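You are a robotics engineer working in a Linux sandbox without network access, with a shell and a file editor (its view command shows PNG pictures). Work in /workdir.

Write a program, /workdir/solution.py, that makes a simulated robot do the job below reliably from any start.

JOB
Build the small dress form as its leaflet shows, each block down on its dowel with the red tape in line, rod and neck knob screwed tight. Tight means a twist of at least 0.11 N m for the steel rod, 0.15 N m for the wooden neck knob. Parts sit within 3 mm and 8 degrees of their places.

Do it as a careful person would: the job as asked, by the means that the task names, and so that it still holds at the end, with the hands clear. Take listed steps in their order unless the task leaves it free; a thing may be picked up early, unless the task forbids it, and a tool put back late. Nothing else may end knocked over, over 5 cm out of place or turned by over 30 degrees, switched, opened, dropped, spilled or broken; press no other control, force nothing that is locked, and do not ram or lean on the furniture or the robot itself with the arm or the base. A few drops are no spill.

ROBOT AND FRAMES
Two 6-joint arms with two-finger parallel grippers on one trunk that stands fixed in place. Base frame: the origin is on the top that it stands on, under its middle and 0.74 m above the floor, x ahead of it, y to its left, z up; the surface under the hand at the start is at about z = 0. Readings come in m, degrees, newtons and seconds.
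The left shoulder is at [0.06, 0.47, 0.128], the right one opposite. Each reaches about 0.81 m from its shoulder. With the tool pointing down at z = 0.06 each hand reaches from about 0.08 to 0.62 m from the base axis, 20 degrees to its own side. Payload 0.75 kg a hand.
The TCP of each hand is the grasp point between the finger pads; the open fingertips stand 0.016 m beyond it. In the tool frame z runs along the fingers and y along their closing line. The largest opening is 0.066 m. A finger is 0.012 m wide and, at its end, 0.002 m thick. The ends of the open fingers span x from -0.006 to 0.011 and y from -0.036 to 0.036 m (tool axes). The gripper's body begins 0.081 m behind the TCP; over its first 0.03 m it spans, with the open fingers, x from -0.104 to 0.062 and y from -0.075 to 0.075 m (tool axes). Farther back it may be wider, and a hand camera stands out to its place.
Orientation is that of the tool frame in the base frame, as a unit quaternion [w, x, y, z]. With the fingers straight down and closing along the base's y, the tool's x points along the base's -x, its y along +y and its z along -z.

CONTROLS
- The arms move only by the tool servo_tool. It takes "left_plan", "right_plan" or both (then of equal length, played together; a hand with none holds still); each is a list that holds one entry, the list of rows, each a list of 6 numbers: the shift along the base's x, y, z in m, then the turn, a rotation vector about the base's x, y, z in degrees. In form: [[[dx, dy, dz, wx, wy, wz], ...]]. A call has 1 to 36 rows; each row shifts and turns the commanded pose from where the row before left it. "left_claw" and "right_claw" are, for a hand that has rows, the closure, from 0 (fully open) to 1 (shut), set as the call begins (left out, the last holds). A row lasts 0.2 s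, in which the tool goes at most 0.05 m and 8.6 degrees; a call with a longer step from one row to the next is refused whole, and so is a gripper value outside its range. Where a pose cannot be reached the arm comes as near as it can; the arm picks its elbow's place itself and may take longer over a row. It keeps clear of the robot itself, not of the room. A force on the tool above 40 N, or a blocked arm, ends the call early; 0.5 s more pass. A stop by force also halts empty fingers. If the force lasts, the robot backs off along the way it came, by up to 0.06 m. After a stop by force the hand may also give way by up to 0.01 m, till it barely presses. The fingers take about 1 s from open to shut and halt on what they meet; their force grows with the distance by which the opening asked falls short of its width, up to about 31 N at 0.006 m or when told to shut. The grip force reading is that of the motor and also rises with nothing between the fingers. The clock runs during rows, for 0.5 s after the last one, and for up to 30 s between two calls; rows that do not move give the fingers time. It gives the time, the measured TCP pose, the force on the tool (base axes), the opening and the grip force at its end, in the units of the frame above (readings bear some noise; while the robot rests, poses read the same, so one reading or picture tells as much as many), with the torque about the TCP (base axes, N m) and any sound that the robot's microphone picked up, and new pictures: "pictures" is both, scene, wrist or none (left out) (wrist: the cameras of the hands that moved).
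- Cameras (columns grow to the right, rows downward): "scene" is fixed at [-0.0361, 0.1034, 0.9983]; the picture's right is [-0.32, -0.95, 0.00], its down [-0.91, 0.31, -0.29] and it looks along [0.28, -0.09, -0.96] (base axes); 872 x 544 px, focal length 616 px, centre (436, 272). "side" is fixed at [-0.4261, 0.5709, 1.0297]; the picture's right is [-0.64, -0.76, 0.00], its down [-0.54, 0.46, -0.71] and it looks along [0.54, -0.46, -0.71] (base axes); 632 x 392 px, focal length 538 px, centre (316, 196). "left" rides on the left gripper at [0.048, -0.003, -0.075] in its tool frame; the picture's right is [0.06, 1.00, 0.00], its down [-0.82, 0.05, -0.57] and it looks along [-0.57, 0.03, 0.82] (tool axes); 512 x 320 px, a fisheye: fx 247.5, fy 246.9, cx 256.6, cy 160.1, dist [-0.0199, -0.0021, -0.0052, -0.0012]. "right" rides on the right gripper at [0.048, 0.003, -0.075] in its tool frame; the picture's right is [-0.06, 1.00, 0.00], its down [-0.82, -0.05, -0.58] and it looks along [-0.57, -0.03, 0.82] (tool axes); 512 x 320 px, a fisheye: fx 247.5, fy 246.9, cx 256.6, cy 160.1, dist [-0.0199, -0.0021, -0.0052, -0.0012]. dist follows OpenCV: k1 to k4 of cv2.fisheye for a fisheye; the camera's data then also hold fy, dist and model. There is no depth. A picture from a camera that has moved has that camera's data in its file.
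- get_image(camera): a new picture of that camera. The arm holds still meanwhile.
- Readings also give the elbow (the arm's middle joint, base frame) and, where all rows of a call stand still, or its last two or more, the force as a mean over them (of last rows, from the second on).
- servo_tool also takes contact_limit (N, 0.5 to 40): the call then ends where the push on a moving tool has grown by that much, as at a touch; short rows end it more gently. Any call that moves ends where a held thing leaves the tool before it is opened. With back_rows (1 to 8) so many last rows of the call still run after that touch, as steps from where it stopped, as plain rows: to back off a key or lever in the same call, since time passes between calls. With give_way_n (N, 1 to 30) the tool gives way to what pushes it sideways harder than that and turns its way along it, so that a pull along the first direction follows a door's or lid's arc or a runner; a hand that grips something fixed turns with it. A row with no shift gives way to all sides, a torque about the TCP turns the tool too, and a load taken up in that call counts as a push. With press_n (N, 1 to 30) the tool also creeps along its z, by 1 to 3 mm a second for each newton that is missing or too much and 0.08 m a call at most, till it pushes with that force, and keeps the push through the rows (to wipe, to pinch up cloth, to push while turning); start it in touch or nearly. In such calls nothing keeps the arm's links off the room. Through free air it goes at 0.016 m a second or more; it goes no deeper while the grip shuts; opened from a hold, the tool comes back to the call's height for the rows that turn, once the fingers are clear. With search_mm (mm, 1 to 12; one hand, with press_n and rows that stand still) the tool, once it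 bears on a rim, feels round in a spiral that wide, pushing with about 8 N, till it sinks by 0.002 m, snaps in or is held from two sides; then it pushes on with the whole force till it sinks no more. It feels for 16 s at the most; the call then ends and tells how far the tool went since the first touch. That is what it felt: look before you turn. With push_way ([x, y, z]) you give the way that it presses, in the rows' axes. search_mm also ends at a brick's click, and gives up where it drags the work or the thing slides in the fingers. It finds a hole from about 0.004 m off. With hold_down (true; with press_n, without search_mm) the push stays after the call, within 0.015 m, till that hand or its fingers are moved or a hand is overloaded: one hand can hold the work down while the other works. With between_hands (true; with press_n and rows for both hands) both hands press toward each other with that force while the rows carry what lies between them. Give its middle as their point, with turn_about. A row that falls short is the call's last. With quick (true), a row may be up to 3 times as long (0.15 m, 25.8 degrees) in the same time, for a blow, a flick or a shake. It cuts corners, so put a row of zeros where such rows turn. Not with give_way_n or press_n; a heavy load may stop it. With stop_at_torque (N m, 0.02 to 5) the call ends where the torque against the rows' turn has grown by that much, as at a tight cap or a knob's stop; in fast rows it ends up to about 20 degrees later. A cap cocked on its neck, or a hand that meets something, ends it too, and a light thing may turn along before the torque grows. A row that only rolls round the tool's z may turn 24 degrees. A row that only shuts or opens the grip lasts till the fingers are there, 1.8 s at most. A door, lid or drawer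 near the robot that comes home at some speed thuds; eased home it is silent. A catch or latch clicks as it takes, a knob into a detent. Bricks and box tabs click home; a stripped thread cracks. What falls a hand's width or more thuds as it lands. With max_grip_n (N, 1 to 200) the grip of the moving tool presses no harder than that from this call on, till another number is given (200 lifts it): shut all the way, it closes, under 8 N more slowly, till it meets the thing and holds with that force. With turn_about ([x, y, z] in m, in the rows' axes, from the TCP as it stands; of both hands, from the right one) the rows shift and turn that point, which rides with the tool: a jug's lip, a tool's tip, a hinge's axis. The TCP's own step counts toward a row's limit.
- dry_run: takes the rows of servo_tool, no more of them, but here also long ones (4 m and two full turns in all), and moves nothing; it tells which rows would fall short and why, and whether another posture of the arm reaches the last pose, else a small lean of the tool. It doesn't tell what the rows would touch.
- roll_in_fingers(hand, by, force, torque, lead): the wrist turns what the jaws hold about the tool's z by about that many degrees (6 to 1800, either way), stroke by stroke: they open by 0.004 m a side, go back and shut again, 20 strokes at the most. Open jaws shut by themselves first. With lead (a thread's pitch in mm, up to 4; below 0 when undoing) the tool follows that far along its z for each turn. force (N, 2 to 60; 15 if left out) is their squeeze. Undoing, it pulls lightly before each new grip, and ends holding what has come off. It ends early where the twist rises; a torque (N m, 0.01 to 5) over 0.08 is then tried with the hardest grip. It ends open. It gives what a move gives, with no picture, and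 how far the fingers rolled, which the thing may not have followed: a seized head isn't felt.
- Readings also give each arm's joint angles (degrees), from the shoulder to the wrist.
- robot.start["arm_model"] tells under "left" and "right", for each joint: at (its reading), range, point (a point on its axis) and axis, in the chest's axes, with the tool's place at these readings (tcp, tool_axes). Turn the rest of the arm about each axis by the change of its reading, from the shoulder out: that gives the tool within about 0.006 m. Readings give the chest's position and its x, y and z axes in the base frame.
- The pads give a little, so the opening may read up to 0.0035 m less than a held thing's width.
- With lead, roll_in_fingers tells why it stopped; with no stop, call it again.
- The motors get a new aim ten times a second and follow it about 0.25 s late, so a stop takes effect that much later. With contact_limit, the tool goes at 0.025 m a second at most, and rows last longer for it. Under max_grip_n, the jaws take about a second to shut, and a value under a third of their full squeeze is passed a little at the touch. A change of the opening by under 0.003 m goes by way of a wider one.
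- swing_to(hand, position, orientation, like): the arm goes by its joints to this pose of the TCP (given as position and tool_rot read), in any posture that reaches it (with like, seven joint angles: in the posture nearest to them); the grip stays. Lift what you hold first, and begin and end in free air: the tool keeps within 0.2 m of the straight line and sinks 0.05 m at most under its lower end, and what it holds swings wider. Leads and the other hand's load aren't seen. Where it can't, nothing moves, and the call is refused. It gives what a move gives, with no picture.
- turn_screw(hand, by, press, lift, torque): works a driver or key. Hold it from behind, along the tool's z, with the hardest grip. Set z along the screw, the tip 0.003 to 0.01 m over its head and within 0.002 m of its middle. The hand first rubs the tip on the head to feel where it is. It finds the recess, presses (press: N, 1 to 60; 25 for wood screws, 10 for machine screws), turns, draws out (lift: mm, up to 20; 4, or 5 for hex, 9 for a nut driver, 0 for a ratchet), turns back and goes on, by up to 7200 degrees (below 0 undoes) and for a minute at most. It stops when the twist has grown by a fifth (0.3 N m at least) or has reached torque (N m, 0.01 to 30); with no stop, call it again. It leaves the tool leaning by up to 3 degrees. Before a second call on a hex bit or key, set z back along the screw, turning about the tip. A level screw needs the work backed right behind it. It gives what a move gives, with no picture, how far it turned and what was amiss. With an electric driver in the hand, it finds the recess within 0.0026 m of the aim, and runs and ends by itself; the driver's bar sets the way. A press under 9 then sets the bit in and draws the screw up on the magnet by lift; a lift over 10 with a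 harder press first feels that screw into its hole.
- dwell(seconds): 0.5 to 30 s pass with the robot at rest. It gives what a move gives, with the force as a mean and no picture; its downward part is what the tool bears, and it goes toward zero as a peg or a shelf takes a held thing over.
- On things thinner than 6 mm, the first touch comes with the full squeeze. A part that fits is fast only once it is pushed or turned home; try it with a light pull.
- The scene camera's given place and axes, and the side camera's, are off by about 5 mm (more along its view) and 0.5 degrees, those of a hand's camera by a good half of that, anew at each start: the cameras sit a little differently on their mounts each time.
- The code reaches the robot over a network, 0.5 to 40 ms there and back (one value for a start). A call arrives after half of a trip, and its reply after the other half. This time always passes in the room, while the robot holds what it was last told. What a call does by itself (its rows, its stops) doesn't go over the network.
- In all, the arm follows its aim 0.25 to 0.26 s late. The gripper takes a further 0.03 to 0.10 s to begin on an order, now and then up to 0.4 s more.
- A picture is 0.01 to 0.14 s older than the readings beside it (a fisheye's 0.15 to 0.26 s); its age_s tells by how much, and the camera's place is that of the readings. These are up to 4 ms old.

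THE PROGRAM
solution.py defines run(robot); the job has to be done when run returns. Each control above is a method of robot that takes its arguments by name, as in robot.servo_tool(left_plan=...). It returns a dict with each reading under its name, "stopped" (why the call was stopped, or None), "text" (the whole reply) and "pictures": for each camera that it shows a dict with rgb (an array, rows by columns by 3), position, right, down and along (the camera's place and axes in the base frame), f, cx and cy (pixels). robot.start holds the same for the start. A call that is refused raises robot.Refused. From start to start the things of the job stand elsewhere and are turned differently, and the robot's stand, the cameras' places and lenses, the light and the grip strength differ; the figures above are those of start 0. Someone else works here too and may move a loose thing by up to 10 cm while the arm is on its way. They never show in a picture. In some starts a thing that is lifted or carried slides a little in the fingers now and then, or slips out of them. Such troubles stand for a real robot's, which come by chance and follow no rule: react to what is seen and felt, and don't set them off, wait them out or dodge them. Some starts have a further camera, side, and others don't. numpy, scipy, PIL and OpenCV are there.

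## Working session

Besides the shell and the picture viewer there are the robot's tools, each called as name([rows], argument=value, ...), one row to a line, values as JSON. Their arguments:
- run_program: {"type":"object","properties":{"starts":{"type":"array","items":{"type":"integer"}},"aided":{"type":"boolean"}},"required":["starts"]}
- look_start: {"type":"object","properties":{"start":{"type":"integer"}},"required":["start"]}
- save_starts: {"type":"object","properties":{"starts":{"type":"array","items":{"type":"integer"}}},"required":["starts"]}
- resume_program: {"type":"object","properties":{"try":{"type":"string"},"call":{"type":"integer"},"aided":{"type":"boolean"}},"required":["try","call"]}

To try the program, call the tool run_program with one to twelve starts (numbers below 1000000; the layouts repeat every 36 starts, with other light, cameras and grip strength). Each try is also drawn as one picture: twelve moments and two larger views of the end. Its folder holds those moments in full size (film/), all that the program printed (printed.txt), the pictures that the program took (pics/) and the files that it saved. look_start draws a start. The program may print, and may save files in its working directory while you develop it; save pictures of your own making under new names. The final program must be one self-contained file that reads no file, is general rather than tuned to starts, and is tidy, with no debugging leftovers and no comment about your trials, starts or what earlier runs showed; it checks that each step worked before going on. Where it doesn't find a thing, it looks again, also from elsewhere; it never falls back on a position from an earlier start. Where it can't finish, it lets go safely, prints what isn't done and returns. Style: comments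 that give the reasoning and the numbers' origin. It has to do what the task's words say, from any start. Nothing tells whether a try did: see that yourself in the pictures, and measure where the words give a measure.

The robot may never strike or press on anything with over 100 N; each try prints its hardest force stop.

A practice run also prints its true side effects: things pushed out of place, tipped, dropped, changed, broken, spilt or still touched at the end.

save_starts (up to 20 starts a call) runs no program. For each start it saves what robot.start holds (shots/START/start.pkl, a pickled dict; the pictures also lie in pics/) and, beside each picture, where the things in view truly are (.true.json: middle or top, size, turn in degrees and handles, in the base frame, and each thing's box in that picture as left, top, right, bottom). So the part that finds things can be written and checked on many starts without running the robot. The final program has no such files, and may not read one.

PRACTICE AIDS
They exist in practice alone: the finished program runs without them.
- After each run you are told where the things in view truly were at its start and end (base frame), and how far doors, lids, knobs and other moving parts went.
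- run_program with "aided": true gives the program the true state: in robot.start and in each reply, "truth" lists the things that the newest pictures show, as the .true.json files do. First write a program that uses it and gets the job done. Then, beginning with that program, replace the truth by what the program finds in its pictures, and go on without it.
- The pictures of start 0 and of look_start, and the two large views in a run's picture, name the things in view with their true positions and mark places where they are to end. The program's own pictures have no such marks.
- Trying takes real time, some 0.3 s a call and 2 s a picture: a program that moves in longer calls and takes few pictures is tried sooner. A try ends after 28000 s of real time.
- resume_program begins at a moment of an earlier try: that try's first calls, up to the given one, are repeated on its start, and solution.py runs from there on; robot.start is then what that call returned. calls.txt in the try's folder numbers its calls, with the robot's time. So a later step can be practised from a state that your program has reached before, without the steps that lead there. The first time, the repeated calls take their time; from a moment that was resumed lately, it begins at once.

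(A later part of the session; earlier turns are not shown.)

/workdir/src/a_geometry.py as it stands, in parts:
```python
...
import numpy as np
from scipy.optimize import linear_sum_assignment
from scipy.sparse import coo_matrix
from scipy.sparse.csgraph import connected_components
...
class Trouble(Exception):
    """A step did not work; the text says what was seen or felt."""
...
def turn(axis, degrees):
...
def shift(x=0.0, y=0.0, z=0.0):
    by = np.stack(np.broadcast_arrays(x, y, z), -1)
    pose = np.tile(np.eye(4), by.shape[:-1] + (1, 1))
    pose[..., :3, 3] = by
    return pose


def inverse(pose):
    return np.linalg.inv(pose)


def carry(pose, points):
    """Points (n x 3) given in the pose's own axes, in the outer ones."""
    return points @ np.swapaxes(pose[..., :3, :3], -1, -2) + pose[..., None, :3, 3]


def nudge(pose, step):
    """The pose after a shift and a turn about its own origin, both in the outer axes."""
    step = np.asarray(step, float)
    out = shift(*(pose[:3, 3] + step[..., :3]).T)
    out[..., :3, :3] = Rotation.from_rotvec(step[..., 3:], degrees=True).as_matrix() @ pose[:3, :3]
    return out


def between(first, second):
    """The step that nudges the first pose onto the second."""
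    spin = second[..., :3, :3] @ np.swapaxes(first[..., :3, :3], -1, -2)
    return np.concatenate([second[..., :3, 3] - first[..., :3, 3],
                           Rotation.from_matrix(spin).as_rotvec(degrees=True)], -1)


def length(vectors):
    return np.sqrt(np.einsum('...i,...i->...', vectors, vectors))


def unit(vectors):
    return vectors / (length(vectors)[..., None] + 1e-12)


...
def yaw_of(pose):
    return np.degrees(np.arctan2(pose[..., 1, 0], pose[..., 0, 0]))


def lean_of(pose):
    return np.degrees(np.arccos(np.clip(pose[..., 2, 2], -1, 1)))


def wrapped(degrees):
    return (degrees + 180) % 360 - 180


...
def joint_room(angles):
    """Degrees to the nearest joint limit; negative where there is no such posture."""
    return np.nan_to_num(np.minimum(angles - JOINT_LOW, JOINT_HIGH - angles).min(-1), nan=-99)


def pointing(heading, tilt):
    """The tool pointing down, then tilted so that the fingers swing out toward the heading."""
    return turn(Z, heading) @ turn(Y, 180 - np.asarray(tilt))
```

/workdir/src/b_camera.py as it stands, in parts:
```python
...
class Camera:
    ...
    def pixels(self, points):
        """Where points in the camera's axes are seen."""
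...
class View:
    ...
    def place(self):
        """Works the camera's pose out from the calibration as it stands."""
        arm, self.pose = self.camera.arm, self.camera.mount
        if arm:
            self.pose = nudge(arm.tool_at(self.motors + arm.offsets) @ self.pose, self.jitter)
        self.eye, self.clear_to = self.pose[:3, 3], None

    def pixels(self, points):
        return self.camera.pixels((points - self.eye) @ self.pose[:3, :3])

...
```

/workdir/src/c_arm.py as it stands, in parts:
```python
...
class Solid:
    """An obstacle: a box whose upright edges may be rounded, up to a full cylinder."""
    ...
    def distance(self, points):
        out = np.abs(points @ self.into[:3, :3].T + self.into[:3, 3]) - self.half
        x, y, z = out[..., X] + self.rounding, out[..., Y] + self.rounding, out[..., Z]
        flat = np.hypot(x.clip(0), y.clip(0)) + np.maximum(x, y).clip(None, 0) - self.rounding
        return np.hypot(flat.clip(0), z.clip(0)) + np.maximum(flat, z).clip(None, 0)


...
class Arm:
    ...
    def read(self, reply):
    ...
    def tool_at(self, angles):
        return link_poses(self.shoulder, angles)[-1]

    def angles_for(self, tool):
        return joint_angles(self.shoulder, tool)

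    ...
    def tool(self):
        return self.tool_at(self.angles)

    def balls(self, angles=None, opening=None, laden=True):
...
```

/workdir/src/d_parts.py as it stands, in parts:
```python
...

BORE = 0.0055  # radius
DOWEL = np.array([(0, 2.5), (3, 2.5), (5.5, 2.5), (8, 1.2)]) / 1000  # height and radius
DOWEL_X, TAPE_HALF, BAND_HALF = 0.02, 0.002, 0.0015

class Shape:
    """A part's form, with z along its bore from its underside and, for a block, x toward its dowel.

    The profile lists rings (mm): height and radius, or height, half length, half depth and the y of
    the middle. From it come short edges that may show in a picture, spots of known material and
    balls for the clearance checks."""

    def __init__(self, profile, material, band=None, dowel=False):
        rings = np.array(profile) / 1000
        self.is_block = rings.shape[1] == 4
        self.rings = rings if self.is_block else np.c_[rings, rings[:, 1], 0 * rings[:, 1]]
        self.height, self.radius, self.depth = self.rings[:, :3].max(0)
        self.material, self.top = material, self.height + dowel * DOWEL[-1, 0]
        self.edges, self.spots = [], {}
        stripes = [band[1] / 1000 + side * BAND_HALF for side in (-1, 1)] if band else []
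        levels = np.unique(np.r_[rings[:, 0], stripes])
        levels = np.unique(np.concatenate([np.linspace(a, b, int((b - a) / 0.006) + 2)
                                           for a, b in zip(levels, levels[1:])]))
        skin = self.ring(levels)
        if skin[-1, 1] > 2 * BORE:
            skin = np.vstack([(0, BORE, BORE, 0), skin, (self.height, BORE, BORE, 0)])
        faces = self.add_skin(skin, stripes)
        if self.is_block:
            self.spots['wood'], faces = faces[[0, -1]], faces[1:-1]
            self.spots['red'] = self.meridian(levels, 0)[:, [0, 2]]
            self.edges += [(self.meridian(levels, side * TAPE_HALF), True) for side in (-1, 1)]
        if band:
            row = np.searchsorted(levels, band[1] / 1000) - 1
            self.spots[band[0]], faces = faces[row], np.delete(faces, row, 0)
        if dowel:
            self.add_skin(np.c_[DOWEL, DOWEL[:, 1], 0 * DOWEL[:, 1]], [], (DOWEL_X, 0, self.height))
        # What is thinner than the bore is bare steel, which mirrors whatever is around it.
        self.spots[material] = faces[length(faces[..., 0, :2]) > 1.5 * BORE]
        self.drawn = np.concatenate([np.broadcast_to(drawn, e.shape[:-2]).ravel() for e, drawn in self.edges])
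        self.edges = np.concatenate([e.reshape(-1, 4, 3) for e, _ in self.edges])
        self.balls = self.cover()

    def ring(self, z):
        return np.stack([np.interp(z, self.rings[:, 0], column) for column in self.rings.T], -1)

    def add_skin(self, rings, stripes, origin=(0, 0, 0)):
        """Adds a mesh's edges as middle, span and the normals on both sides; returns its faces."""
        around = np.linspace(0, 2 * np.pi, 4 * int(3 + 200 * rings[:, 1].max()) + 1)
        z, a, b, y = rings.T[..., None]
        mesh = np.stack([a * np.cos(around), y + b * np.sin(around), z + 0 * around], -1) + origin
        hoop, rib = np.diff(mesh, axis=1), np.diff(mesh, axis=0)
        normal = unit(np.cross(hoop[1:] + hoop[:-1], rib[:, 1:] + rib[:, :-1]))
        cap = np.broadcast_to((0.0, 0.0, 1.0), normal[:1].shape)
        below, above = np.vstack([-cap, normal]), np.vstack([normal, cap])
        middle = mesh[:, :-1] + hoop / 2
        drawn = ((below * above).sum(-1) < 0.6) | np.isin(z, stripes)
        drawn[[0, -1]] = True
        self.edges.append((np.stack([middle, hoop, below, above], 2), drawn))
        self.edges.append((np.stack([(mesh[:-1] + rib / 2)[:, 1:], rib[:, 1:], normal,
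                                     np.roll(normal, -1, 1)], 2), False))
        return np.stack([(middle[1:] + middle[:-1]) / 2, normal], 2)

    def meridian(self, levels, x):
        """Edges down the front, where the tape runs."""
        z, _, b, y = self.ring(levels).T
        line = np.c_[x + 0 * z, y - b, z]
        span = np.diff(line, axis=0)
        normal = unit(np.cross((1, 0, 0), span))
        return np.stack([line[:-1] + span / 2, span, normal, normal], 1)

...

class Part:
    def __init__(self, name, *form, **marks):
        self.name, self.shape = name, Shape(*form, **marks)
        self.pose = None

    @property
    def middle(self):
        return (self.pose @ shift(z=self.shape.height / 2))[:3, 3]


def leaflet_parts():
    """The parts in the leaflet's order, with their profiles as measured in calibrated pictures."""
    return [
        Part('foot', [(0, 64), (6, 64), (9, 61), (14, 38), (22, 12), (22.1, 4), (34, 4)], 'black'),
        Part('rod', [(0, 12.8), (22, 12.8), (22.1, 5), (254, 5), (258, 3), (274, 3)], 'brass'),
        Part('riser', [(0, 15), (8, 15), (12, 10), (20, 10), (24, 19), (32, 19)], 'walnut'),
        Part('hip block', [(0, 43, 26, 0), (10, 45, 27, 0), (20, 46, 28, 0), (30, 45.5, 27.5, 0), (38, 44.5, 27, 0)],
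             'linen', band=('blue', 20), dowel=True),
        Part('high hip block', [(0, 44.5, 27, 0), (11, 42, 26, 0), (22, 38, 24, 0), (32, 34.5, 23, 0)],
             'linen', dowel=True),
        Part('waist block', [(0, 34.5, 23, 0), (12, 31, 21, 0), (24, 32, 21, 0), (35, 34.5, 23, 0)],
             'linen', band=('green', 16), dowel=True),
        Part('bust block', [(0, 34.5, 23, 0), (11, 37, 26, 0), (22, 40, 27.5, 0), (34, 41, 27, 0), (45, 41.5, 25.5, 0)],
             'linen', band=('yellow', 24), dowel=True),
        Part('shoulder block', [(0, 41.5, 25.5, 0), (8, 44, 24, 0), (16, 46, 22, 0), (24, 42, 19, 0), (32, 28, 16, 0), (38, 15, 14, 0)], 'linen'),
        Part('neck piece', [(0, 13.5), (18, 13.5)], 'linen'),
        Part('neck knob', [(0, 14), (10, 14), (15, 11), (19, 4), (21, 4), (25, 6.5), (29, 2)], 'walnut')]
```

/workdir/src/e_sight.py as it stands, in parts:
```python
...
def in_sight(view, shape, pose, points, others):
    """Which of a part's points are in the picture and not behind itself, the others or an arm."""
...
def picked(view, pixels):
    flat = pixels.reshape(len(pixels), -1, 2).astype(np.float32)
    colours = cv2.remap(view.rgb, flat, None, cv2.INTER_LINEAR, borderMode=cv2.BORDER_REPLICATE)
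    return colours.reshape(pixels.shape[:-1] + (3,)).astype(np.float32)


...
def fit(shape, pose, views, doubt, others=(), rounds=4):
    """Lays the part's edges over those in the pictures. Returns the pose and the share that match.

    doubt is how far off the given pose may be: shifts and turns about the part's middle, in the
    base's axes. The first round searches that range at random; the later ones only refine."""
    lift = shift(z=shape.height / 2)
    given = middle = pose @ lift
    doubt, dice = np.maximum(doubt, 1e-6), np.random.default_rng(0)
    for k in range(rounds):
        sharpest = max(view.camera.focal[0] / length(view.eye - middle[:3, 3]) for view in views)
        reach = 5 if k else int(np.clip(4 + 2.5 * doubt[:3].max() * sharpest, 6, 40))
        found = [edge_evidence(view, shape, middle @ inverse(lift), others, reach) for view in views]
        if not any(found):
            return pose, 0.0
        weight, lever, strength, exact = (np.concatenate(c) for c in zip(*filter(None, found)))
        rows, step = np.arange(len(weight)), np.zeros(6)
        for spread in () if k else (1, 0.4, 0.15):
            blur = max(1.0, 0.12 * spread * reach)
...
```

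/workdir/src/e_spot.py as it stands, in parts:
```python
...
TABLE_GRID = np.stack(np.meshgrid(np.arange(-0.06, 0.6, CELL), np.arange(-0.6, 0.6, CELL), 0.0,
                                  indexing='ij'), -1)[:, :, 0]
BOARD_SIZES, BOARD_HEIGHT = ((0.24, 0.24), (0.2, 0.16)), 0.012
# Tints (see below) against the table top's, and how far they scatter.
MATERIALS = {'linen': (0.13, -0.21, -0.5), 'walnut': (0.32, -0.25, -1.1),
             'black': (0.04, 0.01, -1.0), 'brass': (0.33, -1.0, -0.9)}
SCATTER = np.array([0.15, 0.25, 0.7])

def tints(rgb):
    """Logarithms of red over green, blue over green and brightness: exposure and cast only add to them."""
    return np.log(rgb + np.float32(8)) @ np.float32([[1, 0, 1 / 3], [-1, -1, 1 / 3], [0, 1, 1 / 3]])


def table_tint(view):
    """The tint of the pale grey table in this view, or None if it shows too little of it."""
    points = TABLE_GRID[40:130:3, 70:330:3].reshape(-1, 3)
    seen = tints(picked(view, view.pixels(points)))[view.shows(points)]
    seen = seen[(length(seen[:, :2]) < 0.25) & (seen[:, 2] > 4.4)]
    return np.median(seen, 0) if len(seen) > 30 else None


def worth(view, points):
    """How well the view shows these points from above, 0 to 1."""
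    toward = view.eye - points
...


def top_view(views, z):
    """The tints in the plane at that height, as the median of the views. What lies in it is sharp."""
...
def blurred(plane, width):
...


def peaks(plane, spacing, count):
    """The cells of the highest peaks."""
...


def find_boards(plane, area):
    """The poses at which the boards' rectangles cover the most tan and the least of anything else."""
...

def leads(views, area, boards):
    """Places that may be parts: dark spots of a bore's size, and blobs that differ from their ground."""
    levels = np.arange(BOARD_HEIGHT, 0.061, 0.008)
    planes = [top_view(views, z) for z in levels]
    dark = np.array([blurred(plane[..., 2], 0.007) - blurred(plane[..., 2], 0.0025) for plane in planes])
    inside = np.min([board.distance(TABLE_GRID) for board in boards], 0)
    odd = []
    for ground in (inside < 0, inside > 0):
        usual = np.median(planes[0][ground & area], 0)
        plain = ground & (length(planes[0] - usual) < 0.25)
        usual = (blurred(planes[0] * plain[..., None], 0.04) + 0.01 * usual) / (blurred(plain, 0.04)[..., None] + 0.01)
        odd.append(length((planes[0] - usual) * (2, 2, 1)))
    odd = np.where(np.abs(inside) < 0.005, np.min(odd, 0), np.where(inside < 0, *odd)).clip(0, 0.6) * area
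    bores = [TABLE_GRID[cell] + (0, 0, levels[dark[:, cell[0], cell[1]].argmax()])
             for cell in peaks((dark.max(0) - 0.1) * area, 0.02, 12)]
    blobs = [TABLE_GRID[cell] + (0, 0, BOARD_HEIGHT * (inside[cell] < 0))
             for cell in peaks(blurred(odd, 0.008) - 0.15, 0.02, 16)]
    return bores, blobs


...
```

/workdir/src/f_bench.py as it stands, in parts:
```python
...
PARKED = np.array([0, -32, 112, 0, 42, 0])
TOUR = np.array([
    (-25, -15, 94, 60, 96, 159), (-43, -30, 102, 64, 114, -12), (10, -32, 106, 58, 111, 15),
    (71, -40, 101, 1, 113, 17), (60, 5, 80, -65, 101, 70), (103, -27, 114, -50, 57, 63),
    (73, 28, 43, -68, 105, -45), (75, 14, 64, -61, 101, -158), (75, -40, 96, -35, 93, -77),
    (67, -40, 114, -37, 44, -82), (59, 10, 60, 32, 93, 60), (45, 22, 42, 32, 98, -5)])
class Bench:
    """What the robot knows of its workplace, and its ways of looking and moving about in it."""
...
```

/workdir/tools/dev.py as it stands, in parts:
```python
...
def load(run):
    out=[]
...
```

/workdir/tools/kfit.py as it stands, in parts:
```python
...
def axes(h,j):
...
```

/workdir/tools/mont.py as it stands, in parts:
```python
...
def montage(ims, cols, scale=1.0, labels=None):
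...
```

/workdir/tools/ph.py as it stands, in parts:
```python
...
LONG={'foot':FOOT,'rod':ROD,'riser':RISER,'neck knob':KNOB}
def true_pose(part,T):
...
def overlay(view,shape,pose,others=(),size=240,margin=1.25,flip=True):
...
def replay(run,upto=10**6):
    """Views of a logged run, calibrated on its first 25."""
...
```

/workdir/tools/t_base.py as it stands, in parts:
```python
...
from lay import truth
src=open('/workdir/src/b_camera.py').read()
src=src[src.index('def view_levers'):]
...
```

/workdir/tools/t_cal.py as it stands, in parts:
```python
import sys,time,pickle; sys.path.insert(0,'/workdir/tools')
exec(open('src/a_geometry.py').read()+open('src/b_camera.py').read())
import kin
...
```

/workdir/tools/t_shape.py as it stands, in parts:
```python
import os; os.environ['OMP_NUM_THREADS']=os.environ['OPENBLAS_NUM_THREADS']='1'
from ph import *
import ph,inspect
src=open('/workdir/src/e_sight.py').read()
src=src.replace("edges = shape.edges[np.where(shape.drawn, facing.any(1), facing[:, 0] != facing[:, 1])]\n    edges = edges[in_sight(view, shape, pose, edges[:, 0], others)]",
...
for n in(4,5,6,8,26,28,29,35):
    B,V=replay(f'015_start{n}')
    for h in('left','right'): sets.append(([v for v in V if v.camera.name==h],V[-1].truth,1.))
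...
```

```bash
cd /workdir && python - <<'E'
import re
p='src/d_parts.py';s=open(p).read()
s=s.replace("BORE = 0.0055  # radius","BORE = 0.0053  # radius").replace("0.02, 0.002, 0.0015","0.02, 0.0022, 0.0018")
s=s.replace("drawn = ((below * above).sum(-1) < 0.6) | np.isin(z, stripes)\n        drawn[[0, -1]] = True\n","drawn = ((below * above).sum(-1) < 0.6) | np.isin(z, stripes + [0, z.max()])\n")
s=s[:s.index("class Part:")]+'''class Part:
    """A part, where it is, and the height (mm) at which the pads take it."""

    def __init__(self, name, grip, *form, **marks):
        self.name, self.grip, self.shape = name, grip / 1000, Shape(*form, **marks)
        self.width = 2 * self.shape.ring(self.grip)[2]
        self.pose = None

    @property
    def middle(self):
        return (self.pose @ shift(z=self.shape.height / 2))[:3, 3]

    def solids(self):
        """The body, and what stands up from it at under half its depth (stud, rod, knob's head)."""
        shape = self.shape
        slim = shape.rings[np.flatnonzero(shape.rings[:, 2] > shape.depth / 2)[-1] + 1:]
        sizes = [(shape.radius, shape.depth, slim[0, 0] if len(slim) else shape.top)]
        if len(slim):
            sizes.append((*slim[:, 1:3].max(0), shape.top))
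        return [Solid(self.pose @ shift(z=top / 2), (2 * a, 2 * b, top), b) for a, b, top in sizes]


def leaflet_parts():
    """The parts in the leaflet's order, with their profiles as measured in calibrated pictures."""
    return [
        Part('foot', 32, [(0, 64), (6, 64), (9, 61), (14, 38), (22, 12), (22.1, 4), (34, 4)], 'black'),
        Part('rod', 212, [(0, 12.8), (22, 12.8), (22.1, 5), (254, 5), (258, 3), (274, 3)], 'brass'),
        Part('riser', 27, [(0, 16), (9.4, 16), (11.5, 9.7), (20, 9.7), (22.6, 19), (32, 19)], 'walnut'),
        Part('hip block', 21, [(0, 43.4, 26.3, 0.5), (10, 45, 28, 1.2), (20, 46.3, 28.4, 1.3),
                               (30, 45.7, 27.6, 1), (38, 44.4, 27.1, 1)], 'linen', band=20, dowel=True),
        Part('high hip block', 17, [(0, 44.4, 27.1, 1), (11, 42.3, 25.8, 0.6), (22, 38.2, 24.2, 0.3),
                                    (32, 34.6, 22.5, 0.2)], 'linen', dowel=True),
        Part('waist block', 18, [(0, 34.6, 22.5, 0.2), (9, 31.8, 21, 0), (17, 30.9, 20.5, 0),
                                 (26, 31.8, 21.4, -0.2), (35, 33.4, 22.7, -0.6)], 'linen', band=15, dowel=True),
        Part('bust block', 26, [(0, 33.4, 22.7, -0.6), (11, 35.5, 24.8, -1), (22, 39, 28.5, -2.3),
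                                (34, 40.3, 28.5, -2.2), (45, 41.5, 25.4, -1.1)], 'linen', band=26, dowel=True),
        Part('shoulder block', 15, [(0, 41.5, 25.4, -1.1), (8, 44.3, 22.9, 0), (16, 46.1, 20.7, 0.6),
                                    (24, 42.2, 18.6, 0.6), (32, 30.7, 16.4, 0.5), (38, 15.2, 14.7, 0)], 'linen'),
        Part('neck piece', 12, [(0, 13.5), (18, 13.5)], 'linen'),
        Part('neck knob', 10.5, [(0, 14), (12.5, 14), (15.5, 12), (19.3, 4.3), (20.8, 4.6), (25, 6.6),
                                 (29, 3.3)], 'walnut')]
'''
s=s.replace("self.edges, self.spots = [], {}\n        stripes = [band[1] / 1000","self.edges = []\n        stripes = [band / 1000")
s=s.replace("""            self.spots['wood'], faces = faces[[0, -1]], faces[1:-1]
            self.spots['red'] = self.meridian(levels, 0)[:, [0, 2]]
""","""            faces = faces[1:-1]  # the flat ends are bare wood
""").replace("""        if band:
            row = np.searchsorted(levels, band[1] / 1000) - 1
            self.spots[band[0]], faces = faces[row], np.delete(faces, row, 0)
""","").replace("self.spots[material] =","self.spots =").replace("spots of known material","spots on its sides")
open(p,'w').write(s)

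p='src/b_camera.py';s=open(p).read()
s=s.replace("""        arm, self.pose = self.camera.arm, self.camera.mount
        if arm:
            self.pose = nudge(arm.tool_at(self.motors + arm.offsets) @ self.pose, self.jitter)
""","""        arm = self.camera.arm
        carrier = arm.tool_at(self.motors + arm.offsets) if arm else np.eye(4)
        self.pose = nudge(carrier @ self.camera.mount, self.jitter)
""")
open(p,'w').write(s)

p='src/a_geometry.py';s=open(p).read()
s=s.replace("from scipy.optimize import linear_sum_assignment\n","")
open(p,'w').write(s)

p='src/e_spot.py';s=open(p).read()
s=s[:s.index("def leads(")]+'''def find_leaflet(features):
    """The x of the leaflet's lower edge: its print gives the most features that share a leaning plane."""
    x, _, z = features[(features[:, X] > 0.25) & (np.abs(features[:, Z] - 0.14) < 0.12)].T
    feet = x - np.tan(np.radians(LEAFLET_LEAN)) * z
    if len(feet) < 20:
        raise Trouble('the leaflet is not in the pictures')
    near = np.abs(feet - feet[:, None]) < 0.01
    return np.median(feet[near[near.sum(1).argmax()]])


def find_clothes(plane, boards):
    """The heaps of clothes: wide patches of strong colour off the boards."""
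    coloured = (length(plane[..., :2]) > 0.45) & (beside(TABLE_GRID, boards) > 0.01)
    return [Solid(shift(*TABLE_GRID[cell]), (0.18, 0.18, 0.12), 0.09)
            for cell in peaks(blurred(coloured, 0.04) - 0.55, 0.08, 4)]


def beside(points, solids):
    return np.min([solid.distance(points) for solid in solids], 0)


def resembles(seen, material):
    return np.exp(-0.5 * length((seen - MATERIALS[material]) / SCATTER) ** 2)


def leads(views, area, boards):
    """Places that may be parts: dark spots of a bore's size and, for each material, blobs of its
    colour that stand out from their ground."""
    levels = np.arange(BOARD_HEIGHT, 0.061, 0.008)
    planes = [top_view(views, z) for z in levels]
    dark = np.array([blurred(plane[..., 2], 0.007) - blurred(plane[..., 2], 0.0025) for plane in planes])
    bores = [TABLE_GRID[cell] + (0, 0, levels[dark[:, cell[0], cell[1]].argmax()])
             for cell in peaks((dark.max(0) - 0.1) * area, 0.02, 12)]
    inside, odd = beside(TABLE_GRID, boards), []
    for ground in (inside < 0, inside > 0):
        usual = np.median(planes[0][ground & area], 0)
        plain = ground & (length(planes[0] - usual) < 0.25)
        usual = ((blurred(planes[0] * plain[..., None], 0.04) + 0.01 * usual)
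                 / (blurred(plain, 0.04)[..., None] + 0.01))
        odd.append(length((planes[0] - usual) * (2, 2, 1)))
    odd = np.where(np.abs(inside) < 0.005, np.min(odd, 0), np.where(inside < 0, *odd)).clip(0, 0.6) * area
    blobs = {}
    for material in MATERIALS:
        like = blurred(odd * resembles(planes[0], material), 0.03 if material == 'black' else 0.008)
        blobs[material] = [TABLE_GRID[cell] + (0, 0, BOARD_HEIGHT * (inside[cell] < 0))
                           for cell in peaks(like - 0.05, 0.02, 14)]
    return bores, blobs


def likeness(shape, pose, views, others):
    """How much the part's sides have their material's colour in the pictures, 0 to 1."""
    seen = []
    for view in views:
        spots, table = shape.spots, table_tint(view)
        spots = spots[(unit(carry(inverse(pose), view.eye[None]) - spots[:, 0]) * spots[:, 1]).sum(1) > 0.3, 0]
        spots = spots[in_sight(view, shape, pose, spots, others)]
        if len(spots) and table is not None:
            seen.append(tints(picked(view, view.pixels(carry(pose, spots)))) - table)
    return resembles(np.median(np.vstack(seen), 0), shape.material) if seen else 0.5


def best_views(views, point, count):
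    around = point + 0.02 * np.r_[np.eye(3), -np.eye(3)]
    ranked = sorted(((worth(view, around).mean(), view) for view in views), key=lambda pair: -pair[0])
    return [view for value, view in ranked[:count] if value > 0]


def contest(guesses, views, others, spread):
    """Fits the guessed (part, pose) pairs in rounds, each with fewer of them and more views.

    Returns (score, part, pose) for those that last to the end; the wrong colour costs up to 0.15."""
    results = []
    for count, doubt, rounds, kept in ((4, [spread] * 3 + [9, 9, 18], 1, 0.3),
                                       (6, [0.003] * 3 + [8, 8, 10], 2, 0.4), (9, [0.002] * 3 + [5] * 3, 3, 1)):
        fits = [(part, *fit(part.shape, pose, views[:count], doubt, others, rounds)) for part, pose in guesses]
        results = sorted(((score, part, pose) for part, pose, score in fits), key=lambda result: -result[0])
        guesses = [result[1:] for result in results[:max(3, int(kept * len(results)))]]
    return [(score - 0.15 * (1 - likeness(part.shape, pose, views, others)), part, pose)
            for score, part, pose in results]


def resting_poses(shape, place):
    """The ways in which the part can rest with its wide end at this place: standing, lying, upturned."""
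    yaws = turn(Z, np.arange(0, 360, 10 if shape.height > 0.1 else 45))
    level = yaws if shape.is_block else yaws[:1]
    lying = shift(z=shape.depth) @ yaws @ turn(X, 90) @ shift(z=-min(shape.height / 2, shape.depth))
    poses = [level]
    if shape.material != 'black':
        poses += [lying, shift(z=shape.height) @ level @ turn(X, 180)]
    if shape.is_block:
        poses.append(lying @ turn(Z, 180))
    return shift(*place) @ np.concatenate(poses)


def find_parts(parts, views, area, boards):
    """Gives a pose to those of the parts that have none and are in the pictures."""
    def known():
        return [part for part in parts if part.pose is not None]

    def taken(point, margin):
        return any(beside(point, part.solids()) < margin for part in known())

    def accept(least):
        for score, part, pose in sorted(results, key=lambda result: -result[0]):
            middle = (pose @ shift(z=part.shape.height / 2))[:3, 3]
            if score > least and part.pose is None and not taken(middle, 0.004):
                part.pose = pose

    bores, blobs = leads(views, area, boards)
    results = []
    for bore in bores:
        guesses = [(part, shift(*bore) @ turn(Z, yaw) @ shift(z=-part.shape.height))
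                   for part in parts[2:-1] if part.pose is None and -0.012 < bore[Z] - part.shape.height < 0.024
                   for yaw in range(0, 360, 60 if part.shape.is_block else 360)]
        if not taken(bore, 0.004):
            results += contest(guesses, best_views(views, bore, 9), known(), 0.003)
    accept(SURE_FIT)
    for material, places in blobs.items():
        for place in places:
            guesses = [(part, pose) for part in parts if part.pose is None and part.shape.material == material
                       for pose in resting_poses(part.shape, place)]
            if not taken(place + (0, 0, 0.01), 0.004):
                results += contest(guesses, best_views(views, place, 9), known(), 0.005)
                accept(SURE_FIT)
    accept(FAIR_FIT)
'''
s=s.replace("BOARD_SIZES, BOARD_HEIGHT = ((0.24, 0.24), (0.2, 0.16)), 0.012\n","BOARD_SIZES, BOARD_HEIGHT = ((0.24, 0.24), (0.2, 0.16)), 0.012\nLEAFLET_LEAN = 30\n# The share of edges that match is 0.5 to 0.85 for the right part, and under 0.45 for a wrong one.\nSURE_FIT, FAIR_FIT = 0.5, 0.36\n")
open(p,'w').write(s)
p='src/e_sight.py';s=open(p).read()
s=s.replace("sharpest = max(view.camera.focal[0] / length(view.eye - middle[:3, 3]) for view in views)","sharpest = max((v.camera.focal[0] / length(v.eye - middle[:3, 3]) for v in views), default=0)")
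open(p,'w').write(s)
E
cat > tools/t_det.py <<'E'
import os; os.environ['OMP_NUM_THREADS']=os.environ['OPENBLAS_NUM_THREADS']='1'
from ph import *
import ph
np.set_printoptions(precision=1)
for n in sys.argv[1:]:
    B,V=replay(n if '_' in n else f'015_start{n}');V=V[:25];T=V[-1].truth;t0=time.time()
    lx=find_leaflet(B.points)
    area=(TABLE_GRID[...,0]<lx+.0)&(length(TABLE_GRID)>.06)&(np.hypot(TABLE_GRID[...,0]-.06,abs(TABLE_GRID[...,1])-.47)>.115)
    pl=top_view(V,.012);bo=find_boards(pl,area);cl=find_clothes(pl,bo)
    find_parts(B.parts,V,area,bo);foot=B.parts[0]
    off=between(true_pose(foot,T),foot.pose)[:3] if foot.pose is not None else np.zeros(3)
    print('==',n,round(time.time()-t0),'s',[inverse(c.into)[:2,3].round(2).tolist() for c in cl],[t['centre'][:2] for k,t in T.items() if 'corners' in t])
    o=[]
    for p in B.parts:
        t=T[LONG.get(p.name,p.name)];q=p.pose
        if q is None: o.append(p.name+' MISSING');continue
        d=((q@shift(z=p.shape.top/2))[:3,3]-t['centre']-off)*1e3;ot=[x for x in B.parts if x is not p and x.pose is not None];W=best_views(V,p.middle,9)
        o.append(f"{p.name[:6]} {fit(p.shape,q,W,[1e-4]*6,ot,1)[1]:.2f} c{likeness(p.shape,q,W,ot):.1f} d{length(d):.0f}"+f" y{wrapped(yaw_of(q)-t['yaw']):.0f}"*int(p.shape.is_block)+f" t{lean_of(q):.0f}/{t['tilt']}")
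    print(' | '.join(o))
E
(timeout 500 python tools/t_det.py 4 5 6 8 > v/s1.txt 2>&1 &) ; timeout 500 python tools/t_det.py 26 28 29 35; sleep 3; cat v/s1.txt
```

```text
== 26 19 s [[0.6, -0.35], [0.54, 0.36], [0.38, 0.6]] [[0.532, 0.354], [0.543, -0.343], [0.364, 0.634]]
foot 0.88 c1.0 d0 t1/0 | rod 0.70 c0.9 d4 t0/0 | riser 0.57 c0.9 d3 t83/82 | hip bl 0.61 c0.9 d4 y-1 t1/0 | high h 0.70 c1.0 d4 y-1 t1/0 | waist  0.64 c0.7 d4 y-1 t0/0 | bust b 0.67 c0.9 d5 y-1 t2/0 | should 0.69 c1.0 d6 y-1 t1/0 | neck p 0.78 c0.7 d4 t0/0 | neck k 0.74 c0.9 d19 t175/0
== 28 20 s [[0.5, -0.34], [0.47, 0.36], [0.33, 0.6]] [[0.483, 0.354], [0.493, -0.344], [0.315, 0.634]]
foot 0.84 c1.0 d1 t2/0 | rod 0.64 c0.9 d1 t1/0 | riser 0.60 c0.9 d3 t1/0 | hip bl 0.58 c0.9 d3 y0 t1/0 | high h 0.66 c1.0 d1 y-0 t1/0 | waist  0.58 c1.0 d2 y1 t0/0 | bust b 0.59 c0.6 d6 y0 t0/0 | should 0.59 c1.0 d3 y-0 t1/0 | neck p 0.60 c0.8 d1 t90/90 | neck k 0.56 c0.9 d17 t148/32
== 29 35 s [[0.6, -0.4], [0.38, 0.6], [0.59, 0.32]] [[0.533, 0.304], [0.543, -0.394], [0.365, 0.584]]
foot 0.86 c1.0 d0 t1/0 | rod 0.65 c1.0 d2 t0/0 | riser 0.67 c0.9 d2 t1/0 | hip bl 0.57 c0.9 d5 y1 t0/0 | high h 0.63 c1.0 d5 y0 t0/0 | waist  0.49 c0.9 d4 y1 t0/0 | bust b 0.63 c0.7 d8 y-0 t1/0 | should 0.57 c0.9 d4 y-0 t0/0 | neck p 0.61 c0.8 d2 t0/0 | neck k 0.44 c0.9 d2 t103/121
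== 35 19 s [[0.38, 0.6], [0.59, 0.31], [0.6, -0.41]] [[0.533, 0.304], [0.544, -0.393], [0.364, 0.584]]
foot 0.87 c1.0 d0 t0/0 | rod 0.66 c1.0 d2 t0/0 | riser 0.64 c1.0 d3 t0/0 | hip bl 0.64 c0.9 d3 y0 t0/0 | high h 0.70 c0.9 d3 y-0 t11/10 | waist  0.58 c1.0 d3 y0 t17/17 | bust b 0.59 c0.7 d5 y-0 t0/0 | should 0.66 c1.0 d2 y-0 t1/0 | neck p 0.75 c0.8 d3 t1/0 | neck k 0.62 c1.0 d2 t88/90
```

```bash
cd /workdir && sleep 5; cat v/s1.txt; cat > tools/t_x.py <<'E'
from ph import *
ims=[]
for n in(26,28,29,35):
    B,V=replay(f'015_start{n}');T=V[-1].truth;p=B.parts[-1];p.pose=true_pose(p,T)
    ims+=[overlay(v,p.shape,p.pose,size=150,margin=1.8) for v in best_views(V,p.middle,9)]
cv2.imwrite('v/a.png',montage(ims,9))
E
python tools/t_x.py
```

```text
== 4 22 s [[0.6, -0.3], [0.53, 0.42]] [[0.533, 0.404], [0.365, 0.684], [0.543, -0.294]]
foot 0.87 c1.0 d0 t1/0 | rod 0.71 c1.0 d2 t0/0 | riser 0.52 c0.8 d2 t27/25 | hip bl 0.57 c0.9 d3 y0 t1/0 | high h 0.69 c1.0 d2 y-0 t1/0 | waist  0.65 c0.8 d2 y-0 t1/0 | bust b 0.61 c0.7 d5 y-1 t2/0 | should 0.61 c0.9 d2 y0 t0/0 | neck p 0.64 c0.7 d2 t27/29 | neck k 0.68 c0.5 d18 t177/0
== 5 20 s [[0.45, -0.34], [0.42, 0.37], [0.27, 0.6]] [[0.433, 0.354], [0.443, -0.344], [0.265, 0.634]]
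foot 0.84 c0.9 d0 t1/0 | rod 0.63 c0.8 d2 t0/0 | riser 0.58 c0.9 d2 t1/0 | hip bl 0.56 c1.0 d3 y0 t0/0 | high h 0.61 c1.0 d3 y0 t0/0 | waist  0.54 c1.0 d2 y2 t0/0 | bust b 0.55 c0.8 d3 y1 t0/0 | should 0.58 c0.9 d1 y-0 t1/0 | neck p 0.58 c0.6 d2 t3/0 | neck k 0.68 c0.6 d17 t178/0
== 6 31 s [[0.45, -0.34], [0.43, 0.37], [0.26, 0.6]] [[0.433, 0.354], [0.443, -0.344], [0.265, 0.634]]
foot 0.85 c1.0 d0 t1/0 | rod 0.68 c0.9 d3 t0/0 | riser 0.59 c0.9 d4 t0/0 | hip bl 0.57 c0.8 d2 y1 t1/0 | high h 0.59 c1.0 d3 y1 t0/0 | waist  0.57 c0.8 d3 y2 t1/0 | bust b 0.50 c0.8 d3 y0 t1/0 | should 0.63 c0.9 d3 y-0 t16/16 | neck p 0.65 c0.8 d2 t0/0 | neck k 0.67 c0.4 d17 t171/0
== 8 22 s [[0.32, 0.6], [0.48, 0.31], [0.47, -0.4]] [[0.483, 0.304], [0.494, -0.393], [0.314, 0.584]]
foot 0.86 c1.0 d0 t0/0 | rod 0.64 c0.9 d1 t0/0 | riser 0.60 c0.9 d1 t0/0 | hip bl 0.54 c0.9 d3 y-0 t0/0 | high h 0.68 c0.9 d1 y-0 t16/16 | waist  0.54 c0.9 d2 y-0 t1/0 | bust b 0.57 c1.0 d1 y1 t14/14 | should 0.64 c0.9 d3 y0 t25/24 | neck p 0.68 c0.8 d2 t1/0 | neck k 0.67 c0.6 d18 t176/0
```

View /workdir/v/a.png

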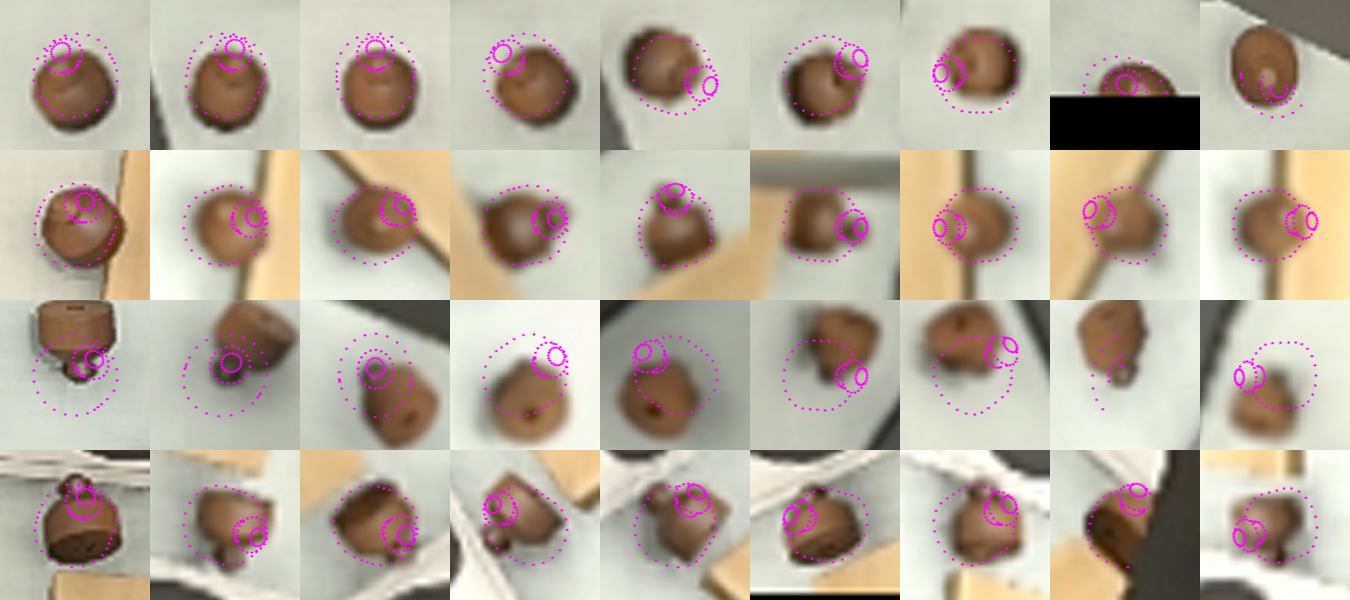

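```bash
cd /workdir && python - <<'E'
p='src/e_spot.py';s=open(p).read()
a=s.index("def contest(");b=s.index("def resting_poses")
s=s[:a]+'''def contest(guesses, views, others, spread, ground=None):
    """Fits the guessed (part, pose) pairs in rounds, each with fewer of them and more views.

    Returns (score, part, pose) for those that last to the end. The wrong colour costs up to 0.15,
    and so does each 5 mm by which the part would float over the ground or be sunk in it."""
    def judged(part, pose):
        pose, score = fit(part.shape, pose, views[:count], doubt, others, rounds)
        if ground:
            score -= 30 * max(0, abs(beside(carry(pose, part.shape.edges[:, 0]), ground).min()) - 0.005)
        return score, part, pose

    for count, doubt, rounds, kept in ((4, [spread] * 3 + [12, 12, 18], 1, 0.3),
                                       (6, [0.003] * 3 + [10] * 3, 2, 0.4), (9, [0.002] * 3 + [6] * 3, 3, 1)):
        results = sorted((judged(*guess) for guess in guesses), key=lambda result: -result[0])
        guesses = [result[1:] for result in results[:max(3, int(kept * len(results)))]]
    return [(score - 0.15 * (1 - likeness(part.shape, pose, views, others)), part, pose)
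            for score, part, pose in results]


'''+s[b:]
s=s.replace("known(), 0.003)","known(), 0.003, boards + [TABLE])").replace("known(), 0.005)","known(), 0.005, boards + [TABLE])")
s=s.replace("LEAFLET_LEAN = 30\n","TABLE = Solid(shift(z=-0.5), (4, 4, 1))\nLEAFLET_LEAN = 30\n")
open(p,'w').write(s)
p='src/d_parts.py';s=open(p).read()
s=s.replace("""        drawn = ((below * above).sum(-1) < 0.6) | np.isin(z, stripes + [0, z.max()])
""","""        drawn = ((below * above).sum(-1) < 0.55) | np.isin(z, stripes)
""").replace("""            skin = np.vstack([(0, BORE, BORE, 0), skin, (self.height, BORE, BORE, 0)])
""","""            skin = np.vstack([(0, BORE, BORE, 0), skin, (self.height, BORE, BORE, 0)])
            stripes += [0, self.height]
""")
open(p,'w').write(s)
p='tools/t_det.py';s=open(p).read()
s=s.replace(" c{likeness(p.shape,q,W,ot):.1f} d{length(d):.0f}"," {d.round().astype(int).tolist()}").replace("print(' | '.join(o))","print('|'.join(o).replace(', ',','))").replace(",[inverse(c.into)[:2,3].round(2).tolist() for c in cl],[t['centre'][:2] for k,t in T.items() if 'corners' in t]",",off*1e3")
open(p,'w').write(s)
E
(timeout 500 python tools/t_det.py 4 5 6 8 > v/s1.txt 2>&1 &) ; timeout 500 python tools/t_det.py 26 28 29 35; sleep 12; cat v/s1.txt
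```

```text
== 26 19 s [-4.4 -0.9 -0.6]
foot 0.88 [0,0,0] t1/0|rod 0.70 [-2,-3,-2] t0/0|riser 0.57 [-2,-1,-2] t83/82|hip bl 0.60 [1,-1,-3] y-1 t1/0|high h 0.69 [3,2,-2] y-1 t1/0|waist  0.64 [-1,-2,-4] y-1 t0/0|bust b 0.67 [4,2,-3] y-1 t2/0|should 0.69 [5,-1,-3] y-1 t1/0|neck p 0.78 [0,-2,-3] t0/0|neck k 0.68 [0,-1,-3] t8/0
== 28 24 s [ 1.2  0.3 -0.5]
foot 0.84 [1,0,0] t2/0|rod 0.64 [0,0,0] t1/0|riser 0.60 [-2,2,-2] t1/0|hip bl 0.58 [-1,-1,-2] y0 t1/0|high h 0.66 [1,-1,-1] y-0 t1/0|waist  0.58 [2,-1,0] y1 t0/0|bust b 0.59 [6,-2,-3] y0 t0/0|should 0.59 [2,0,-1] y-0 t1/0|neck p 0.60 [0,1,-1] t90/90|neck k 0.40 [-3,-5,-2] t14/32
== 29 33 s [7.9 2.1 1.8]
foot 0.86 [0,0,0] t1/0|rod 0.65 [0,2,1] t0/0|riser 0.67 [-1,1,-2] t1/0|hip bl 0.57 [-3,1,-4] y1 t0/0|high h 0.62 [-2,-1,-4] y0 t0/0|waist  0.49 [-2,0,-4] y1 t0/0|bust b 0.63 [-6,2,-4] y-0 t1/0|should 0.57 [-2,0,-3] y-0 t0/0|neck p 0.61 [0,0,-1] t0/0|neck k 0.44 [1,0,1] t103/121
== 35 17 s [2.5 0.3 0.8]
foot 0.87 [0,0,0] t0/0|rod 0.66 [1,-1,-1] t0/0|riser 0.64 [0,-1,-3] t0/0|hip bl 0.64 [-1,-1,-3] y0 t0/0|high h 0.70 [-2,1,-2] y-0 t11/10|waist  0.58 [-1,1,-2] y0 t17/17|bust b 0.59 [4,0,-3] y-0 t0/0|should 0.65 [0,1,-2] y-0 t1/0|neck p 0.75 [0,-1,-2] t1/0|neck k 0.62 [-1,-1,-2] t88/90
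== 4 22 s [-3.9  0.4  0.7]
foot 0.87 [0,0,0] t1/0|rod 0.72 [1,0,-1] t0/0|riser 0.52 [0,0,-2] t26/25|hip bl 0.57 [-1,0,-2] y0 t1/0|high h 0.69 [1,-1,-1] y-0 t1/0|waist  0.65 [0,-1,-2] y-0 t1/0|bust b 0.61 [1,-3,-4] y-1 t2/0|should 0.62 [0,-1,-2] y0 t0/0|neck p 0.65 [1,0,-2] t27/29|neck k 0.59 [2,0,-1] t11/0
== 5 19 s [0.3 1.1 0.8]
foot 0.84 [0,0,0] t1/0|rod 0.63 [0,2,0] t0/0|riser 0.58 [0,1,-2] t1/0|hip bl 0.56 [-2,0,-2] y0 t0/0|high h 0.61 [-2,-1,-1] y0 t0/0|waist  0.54 [-1,-1,-1] y2 t0/0|bust b 0.55 [3,-1,-2] y1 t0/0|should 0.58 [0,0,-1] y-0 t1/0|neck p 0.58 [1,1,-1] t3/0|neck k 0.61 [1,1,-2] t6/0
== 6 28 s [ 0.6 -1.9  1.9]
foot 0.85 [0,0,0] t1/0|rod 0.68 [2,2,1] t0/0|riser 0.59 [3,1,-2] t0/0|hip bl 0.57 [0,0,-2] y1 t1/0|high h 0.59 [-3,0,0] y1 t0/0|waist  0.57 [-1,-1,-2] y2 t1/0|bust b 0.51 [-2,-2,-1] y-0 t1/0|should 0.63 [-2,2,-1] y-0 t16/16|neck p 0.65 [2,0,-2] t0/0|neck k 0.56 [0,-1,-1] t8/0
== 8 19 s [-8.5  0.8  1.8]
foot 0.86 [0,0,0] t0/0|rod 0.64 [0,1,0] t0/0|riser 0.60 [-1,0,-1] t0/0|hip bl 0.54 [-3,0,-1] y-0 t0/0|high h 0.68 [-1,0,-1] y-0 t16/16|waist  0.54 [-1,0,-1] y-0 t1/0|bust b 0.57 [1,0,-1] y1 t14/14|should 0.64 [0,-1,-2] y-0 t25/24|neck p 0.68 [0,0,-2] t1/0|neck k 0.61 [2,0,-2] t10/0
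```

```bash
cd /workdir && cat > src/f_plan.py <<'E'


# --------------------------------------------------------------------------- planning grasps

FINGERTIP = 0.016  # beyond the TCP
BACK_OFF, LIFT = 0.06, 0.04
# With less tilt than this the rod, rising through a held part, would meet the hand's bracket.
THREADING_TILT = 55


def grasps(part):
    """Tool poses in the part's axes. The fingers close across the bore (on a block, across its depth,
    as it is too long for them), and the hand comes from above or from any tilt down to below."""
    tilts = np.array([0, 20, 38, THREADING_TILT, 70, 90, 110, 135, 158])
    tilts = np.r_[tilts, -tilts[1:], 180]
    sides = (0, 180) if part.shape.is_block else (0,)
    beyond = min(0.011, 0.6 * part.grip, max(0.008, part.width))  # fingertips past the gripped spot
    # The pads' middle is beside the tool's axis, but what is to be screwed has to be on it.
    aside = np.where(tilts == 0, 0, -0.002)
    return np.concatenate([shift(z=part.grip) @ pointing(side, tilts) @ shift(aside, 0, beyond - FINGERTIP)
                           for side in sides])


def tilt_of(tool):
    return np.degrees(np.arctan2(tool[..., Z, X], tool[..., Z, Z])) % 360 - 180


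def opening_for(part):
    return min(FULL_OPENING, max(part.width + 0.02, 0.044))


def back_off_for(part):
    """The open fingers pass the rod with room to spare, and the arm has no height to spare over it."""
    return 0 if part.shape.height > 0.1 else BACK_OFF


def guises(shape, pose):
    """The poses that look the same as this one (or as each of these), as far as they can be gripped."""
    if shape.is_block:
        spins = [0]
    elif np.all(np.abs(lean_of(pose) - 90) < 45):
        spins = np.degrees(np.arctan2(pose[..., Z, Y], pose[..., Z, X]))[..., None] + [0, 180]
    else:
        spins = np.arange(0, 360, 15)
    return pose[..., None, :, :] @ turn(Z, spins)


def strain(arm, tools, opening, solids):
    """For each short path of tool poses: 0 with 12 degrees and 14 mm to spare, up to 2 with none."""
    angles = arm.angles_for(tools)
    ease = joint_room(angles).min(-1) / 12
    ease[~(np.abs(np.diff(angles, axis=-2)).max((-1, -2), initial=0) < 60)] = -1
    able = ease > 0
    spare = gap(arm.balls(angles[able], opening, laden=False), solids).min(-1)
    ease[able] = np.minimum(ease[able], (spare - 0.002) / 0.012)
    return np.where(ease > 0, 2 * (1 - ease.clip(0, 1)) ** 2 + 0.05 / (1 + ease.clip(0)), np.inf)


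def handling_strain(arms, part, poses, solids):
    """The strain of picking the part up or putting it down, by place, arm, grasp and guise."""
    tools = guises(part.shape, poses)[:, None] @ grasps(part)[:, None]
    back = back_off_for(part)
    paths = np.stack([tools @ shift(z=-back), tools @ shift(z=-back / 3), tools, shift(z=0.025) @ tools], -3)
    return np.stack([strain(arm, paths, opening_for(part), solids) for arm in arms], 1)


def fitting_strain(arms, part, path, solids, screwed):
    """The strain of taking the part along its last path, by arm, grasp and guise."""
    tilt = tilt_of(grasps(part))
    suited = np.abs(tilt) < 1 if screwed else np.abs(tilt - 75) < 75 - THREADING_TILT + 1
    tools = np.swapaxes(guises(part.shape, path), 0, 1) @ grasps(part)[suited, None, None]
    result = np.full((len(arms), len(tilt), tools.shape[1]), np.inf)
    for k, arm in enumerate(arms):
        result[k, suited] = strain(arm, tools, part.width + 0.012, solids)
        if screwed:  # the wrist should have most of its turn before it
            result[k, suited] += np.nan_to_num(arm.angles_for(tools)[..., 0, 5] + 150).clip(0) / 60
    return result


def plan_transfer(arms, part, last, places, solids):
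    """The first of the easiest chain of carries that ends with the strains `last`.

    Returns the arm, the grasp, the part's pose to apply it to, and either the pose in which to put
    the part down for another grasp or else None and the guise for the last path."""
    here = handling_strain(arms, part, part.pose[None], solids)[0]
    onward, stops = last.min(-1), []
    if (here.min(-1) + onward).min() > 1.2:
        yaws = turn(Z, np.arange(0, 360, 30 if part.shape.is_block else 360))
        batches = [(places[:, None] @ yaws).reshape(-1, 4, 4)]
        if lean_of(part.pose) > 45 and not part.shape.is_block:
            lying = shift(z=part.shape.depth) @ turn(Z, np.arange(0, 360, 30)) @ turn(X, 90) @ shift(z=-part.grip)
            batches.append((places[:, None] @ lying).reshape(-1, 4, 4))
        stops = [stop for poses in batches for stop in zip(poses, handling_strain(arms, part, poses, solids))]
    by_stop = np.array([strains.min(-1) for _, strains in stops]).reshape((-1,) + onward.shape)
    via = by_stop + np.inf
    for _ in range(3):
        rest = np.minimum(onward, via.min(0, initial=np.inf))
        via = by_stop + 1 + (by_stop + rest).min((1, 2), keepdims=True)
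    total = here.min(-1) + np.concatenate([via, [onward]])
    stop, arm, grasp = np.unravel_index(total.argmin(), total.shape)
    if np.isinf(total.min()):
        raise Trouble(f'no hand can get hold of the {part.name} where it is')
    take = arms[arm], grasps(part)[grasp], guises(part.shape, part.pose)[here[arm, grasp].argmin()]
    if stop == len(stops):
        return *take, None, last[arm, grasp].argmin()
    pose, strains = stops[stop]
    return *take, guises(part.shape, pose)[strains[arm, grasp].argmin()], None
E
git mv 2>/dev/null; mv src/f_bench.py src/g_bench.py
cat > tools/t_map.py <<'E'
from ph import *
s0=pickle.load(open('/workdir/shots/0/start.pkl','rb'))
class RB: start=s0
B=Bench(RB);hip=B.parts[3];rod=B.parts[1];knob=B.parts[-1]
print(tilt_of(grasps(knob)))
for a in B.arms[1:]:
    for sw in(-5,0,5):
        c=np.vstack([PARKED,TOUR+[sw,0,0,0,0,0],PARKED]);b=a.balls(np.vstack([np.linspace(p,q,12) for p,q in zip(c,c[1:])]))[:,:-13]
        print(sw,(b[...,2]-b[...,3]).min().round(3),(b[...,2]+b[...,3]).max().round(3),(b[...,0]+b[...,3]).max().round(3),(length(b[...,:2])-b[...,3]).min().round(3))
for x in(.13,.17,.21,.25,.29,.33):
    o=[]
    for y in(0,-.04,-.08,-.12,-.16,-.2):
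        rod.pose=shift(x,y,.022);S=rod.solids()+[TABLE,Solid(shift(),(.07,.07,2),.035)]
        r=[]
        for yaw in range(0,180,10):
            f=fitting_strain(B.arms,hip,shift(x,y,np.linspace(.31,.076,7))@turn(Z,yaw),S,False).min((1,2));r.append('.LRB'[(f[0]<.3)+2*(f[1]<.3)])
        k=fitting_strain(B.arms,knob,shift(x,y,[.302,.284]),[TABLE],True).min((1,2));q=fitting_strain(B.arms,rod,shift(x,y,[.04,.022]),[TABLE],True).min((1,2))
        o.append(''.join(r)+' '+'.LRB'[(k[0]<1.5)+2*(k[1]<1.5)]+'.LRB'[(q[0]<1.5)+2*(q[1]<1.5)])
    print(x,' | '.join(o))
E
python tools/t_map.py
```

```text
[   0.   20.   38.   55.   70.   90.  110.  135.  158.  -20.  -38.  -55.  -70.  -90. -110. -135. -158. -180.]
-5 0.297 0.607 0.503 0.114
0 0.297 0.607 0.49 0.086
5 0.297 0.607 0.48 0.054
0.13 .LLLLLLLL.RRRRRRRR .B | .LLLLBBLL.RRRRRRRR RR | ..LBBBBLL.RRRRRRRR RR | RRRBBBBLL.RRRRRRRR RR | RRRRBBBLL.RRRRRRRR RR | RRRRRBLLL.RRRRRRRR RR
0.17 ..LLLBBLL.RRBBRRR. .B | ..BBBBBLLRRRBBRRR. RR | .RRBBBLLLRRRBRRRR. RR | RRRRBBLLLRRRBRRRRR RR | RRRRRBLLLRRRBRRRRR RR | RRRRRRLLLRRRRRRR.R RR
0.21 ..LBBBLLLBRRRBBBR. .B | ..RBBBLLLBRRRBBRR. .R | RRRBBBLLLRRRRBBR.. RR | RRRRBBLLLRRRRBRR.R RR | RRRRRBLLBRRRBBRRRR RR | RRRRR.LLBRRRBRR.RR RR
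0.25 .RBBBBLLLBRRRBBBBL .. | RRRBBBLLLBRRRBBBBB .R | RRRRBBLLBBRRRBBBBR RR | RRRRRLLLBBRRRBBRRR RR | RRRRR.LLBBRRRBBRRR RR | RRRRR..BBBRRRBBRRR RR
0.29 BBBBBLLLBBBRRRBBBB .. | BBRRBLLLBBRRRBBBBB .R | RRRRRLLLBBRRRBBBBB .R | RRRRR.LLBBRRRBBBBR RR | RRRR...BBBRRRBBBRR RR | RRRR...RBBRRRBBRRR RR
0.33 BBBRBLLLBBBRRRBLBB .. | BBRRRLLLBBBRRRBBBB .. | BRRRR.LBBBBRRRBBBB .R | RRRR...BBBRRRBBBBR RR | RRRR...BBBRRRBBBRR RR | RRRR..RRRBRRRBBRRR RR
```

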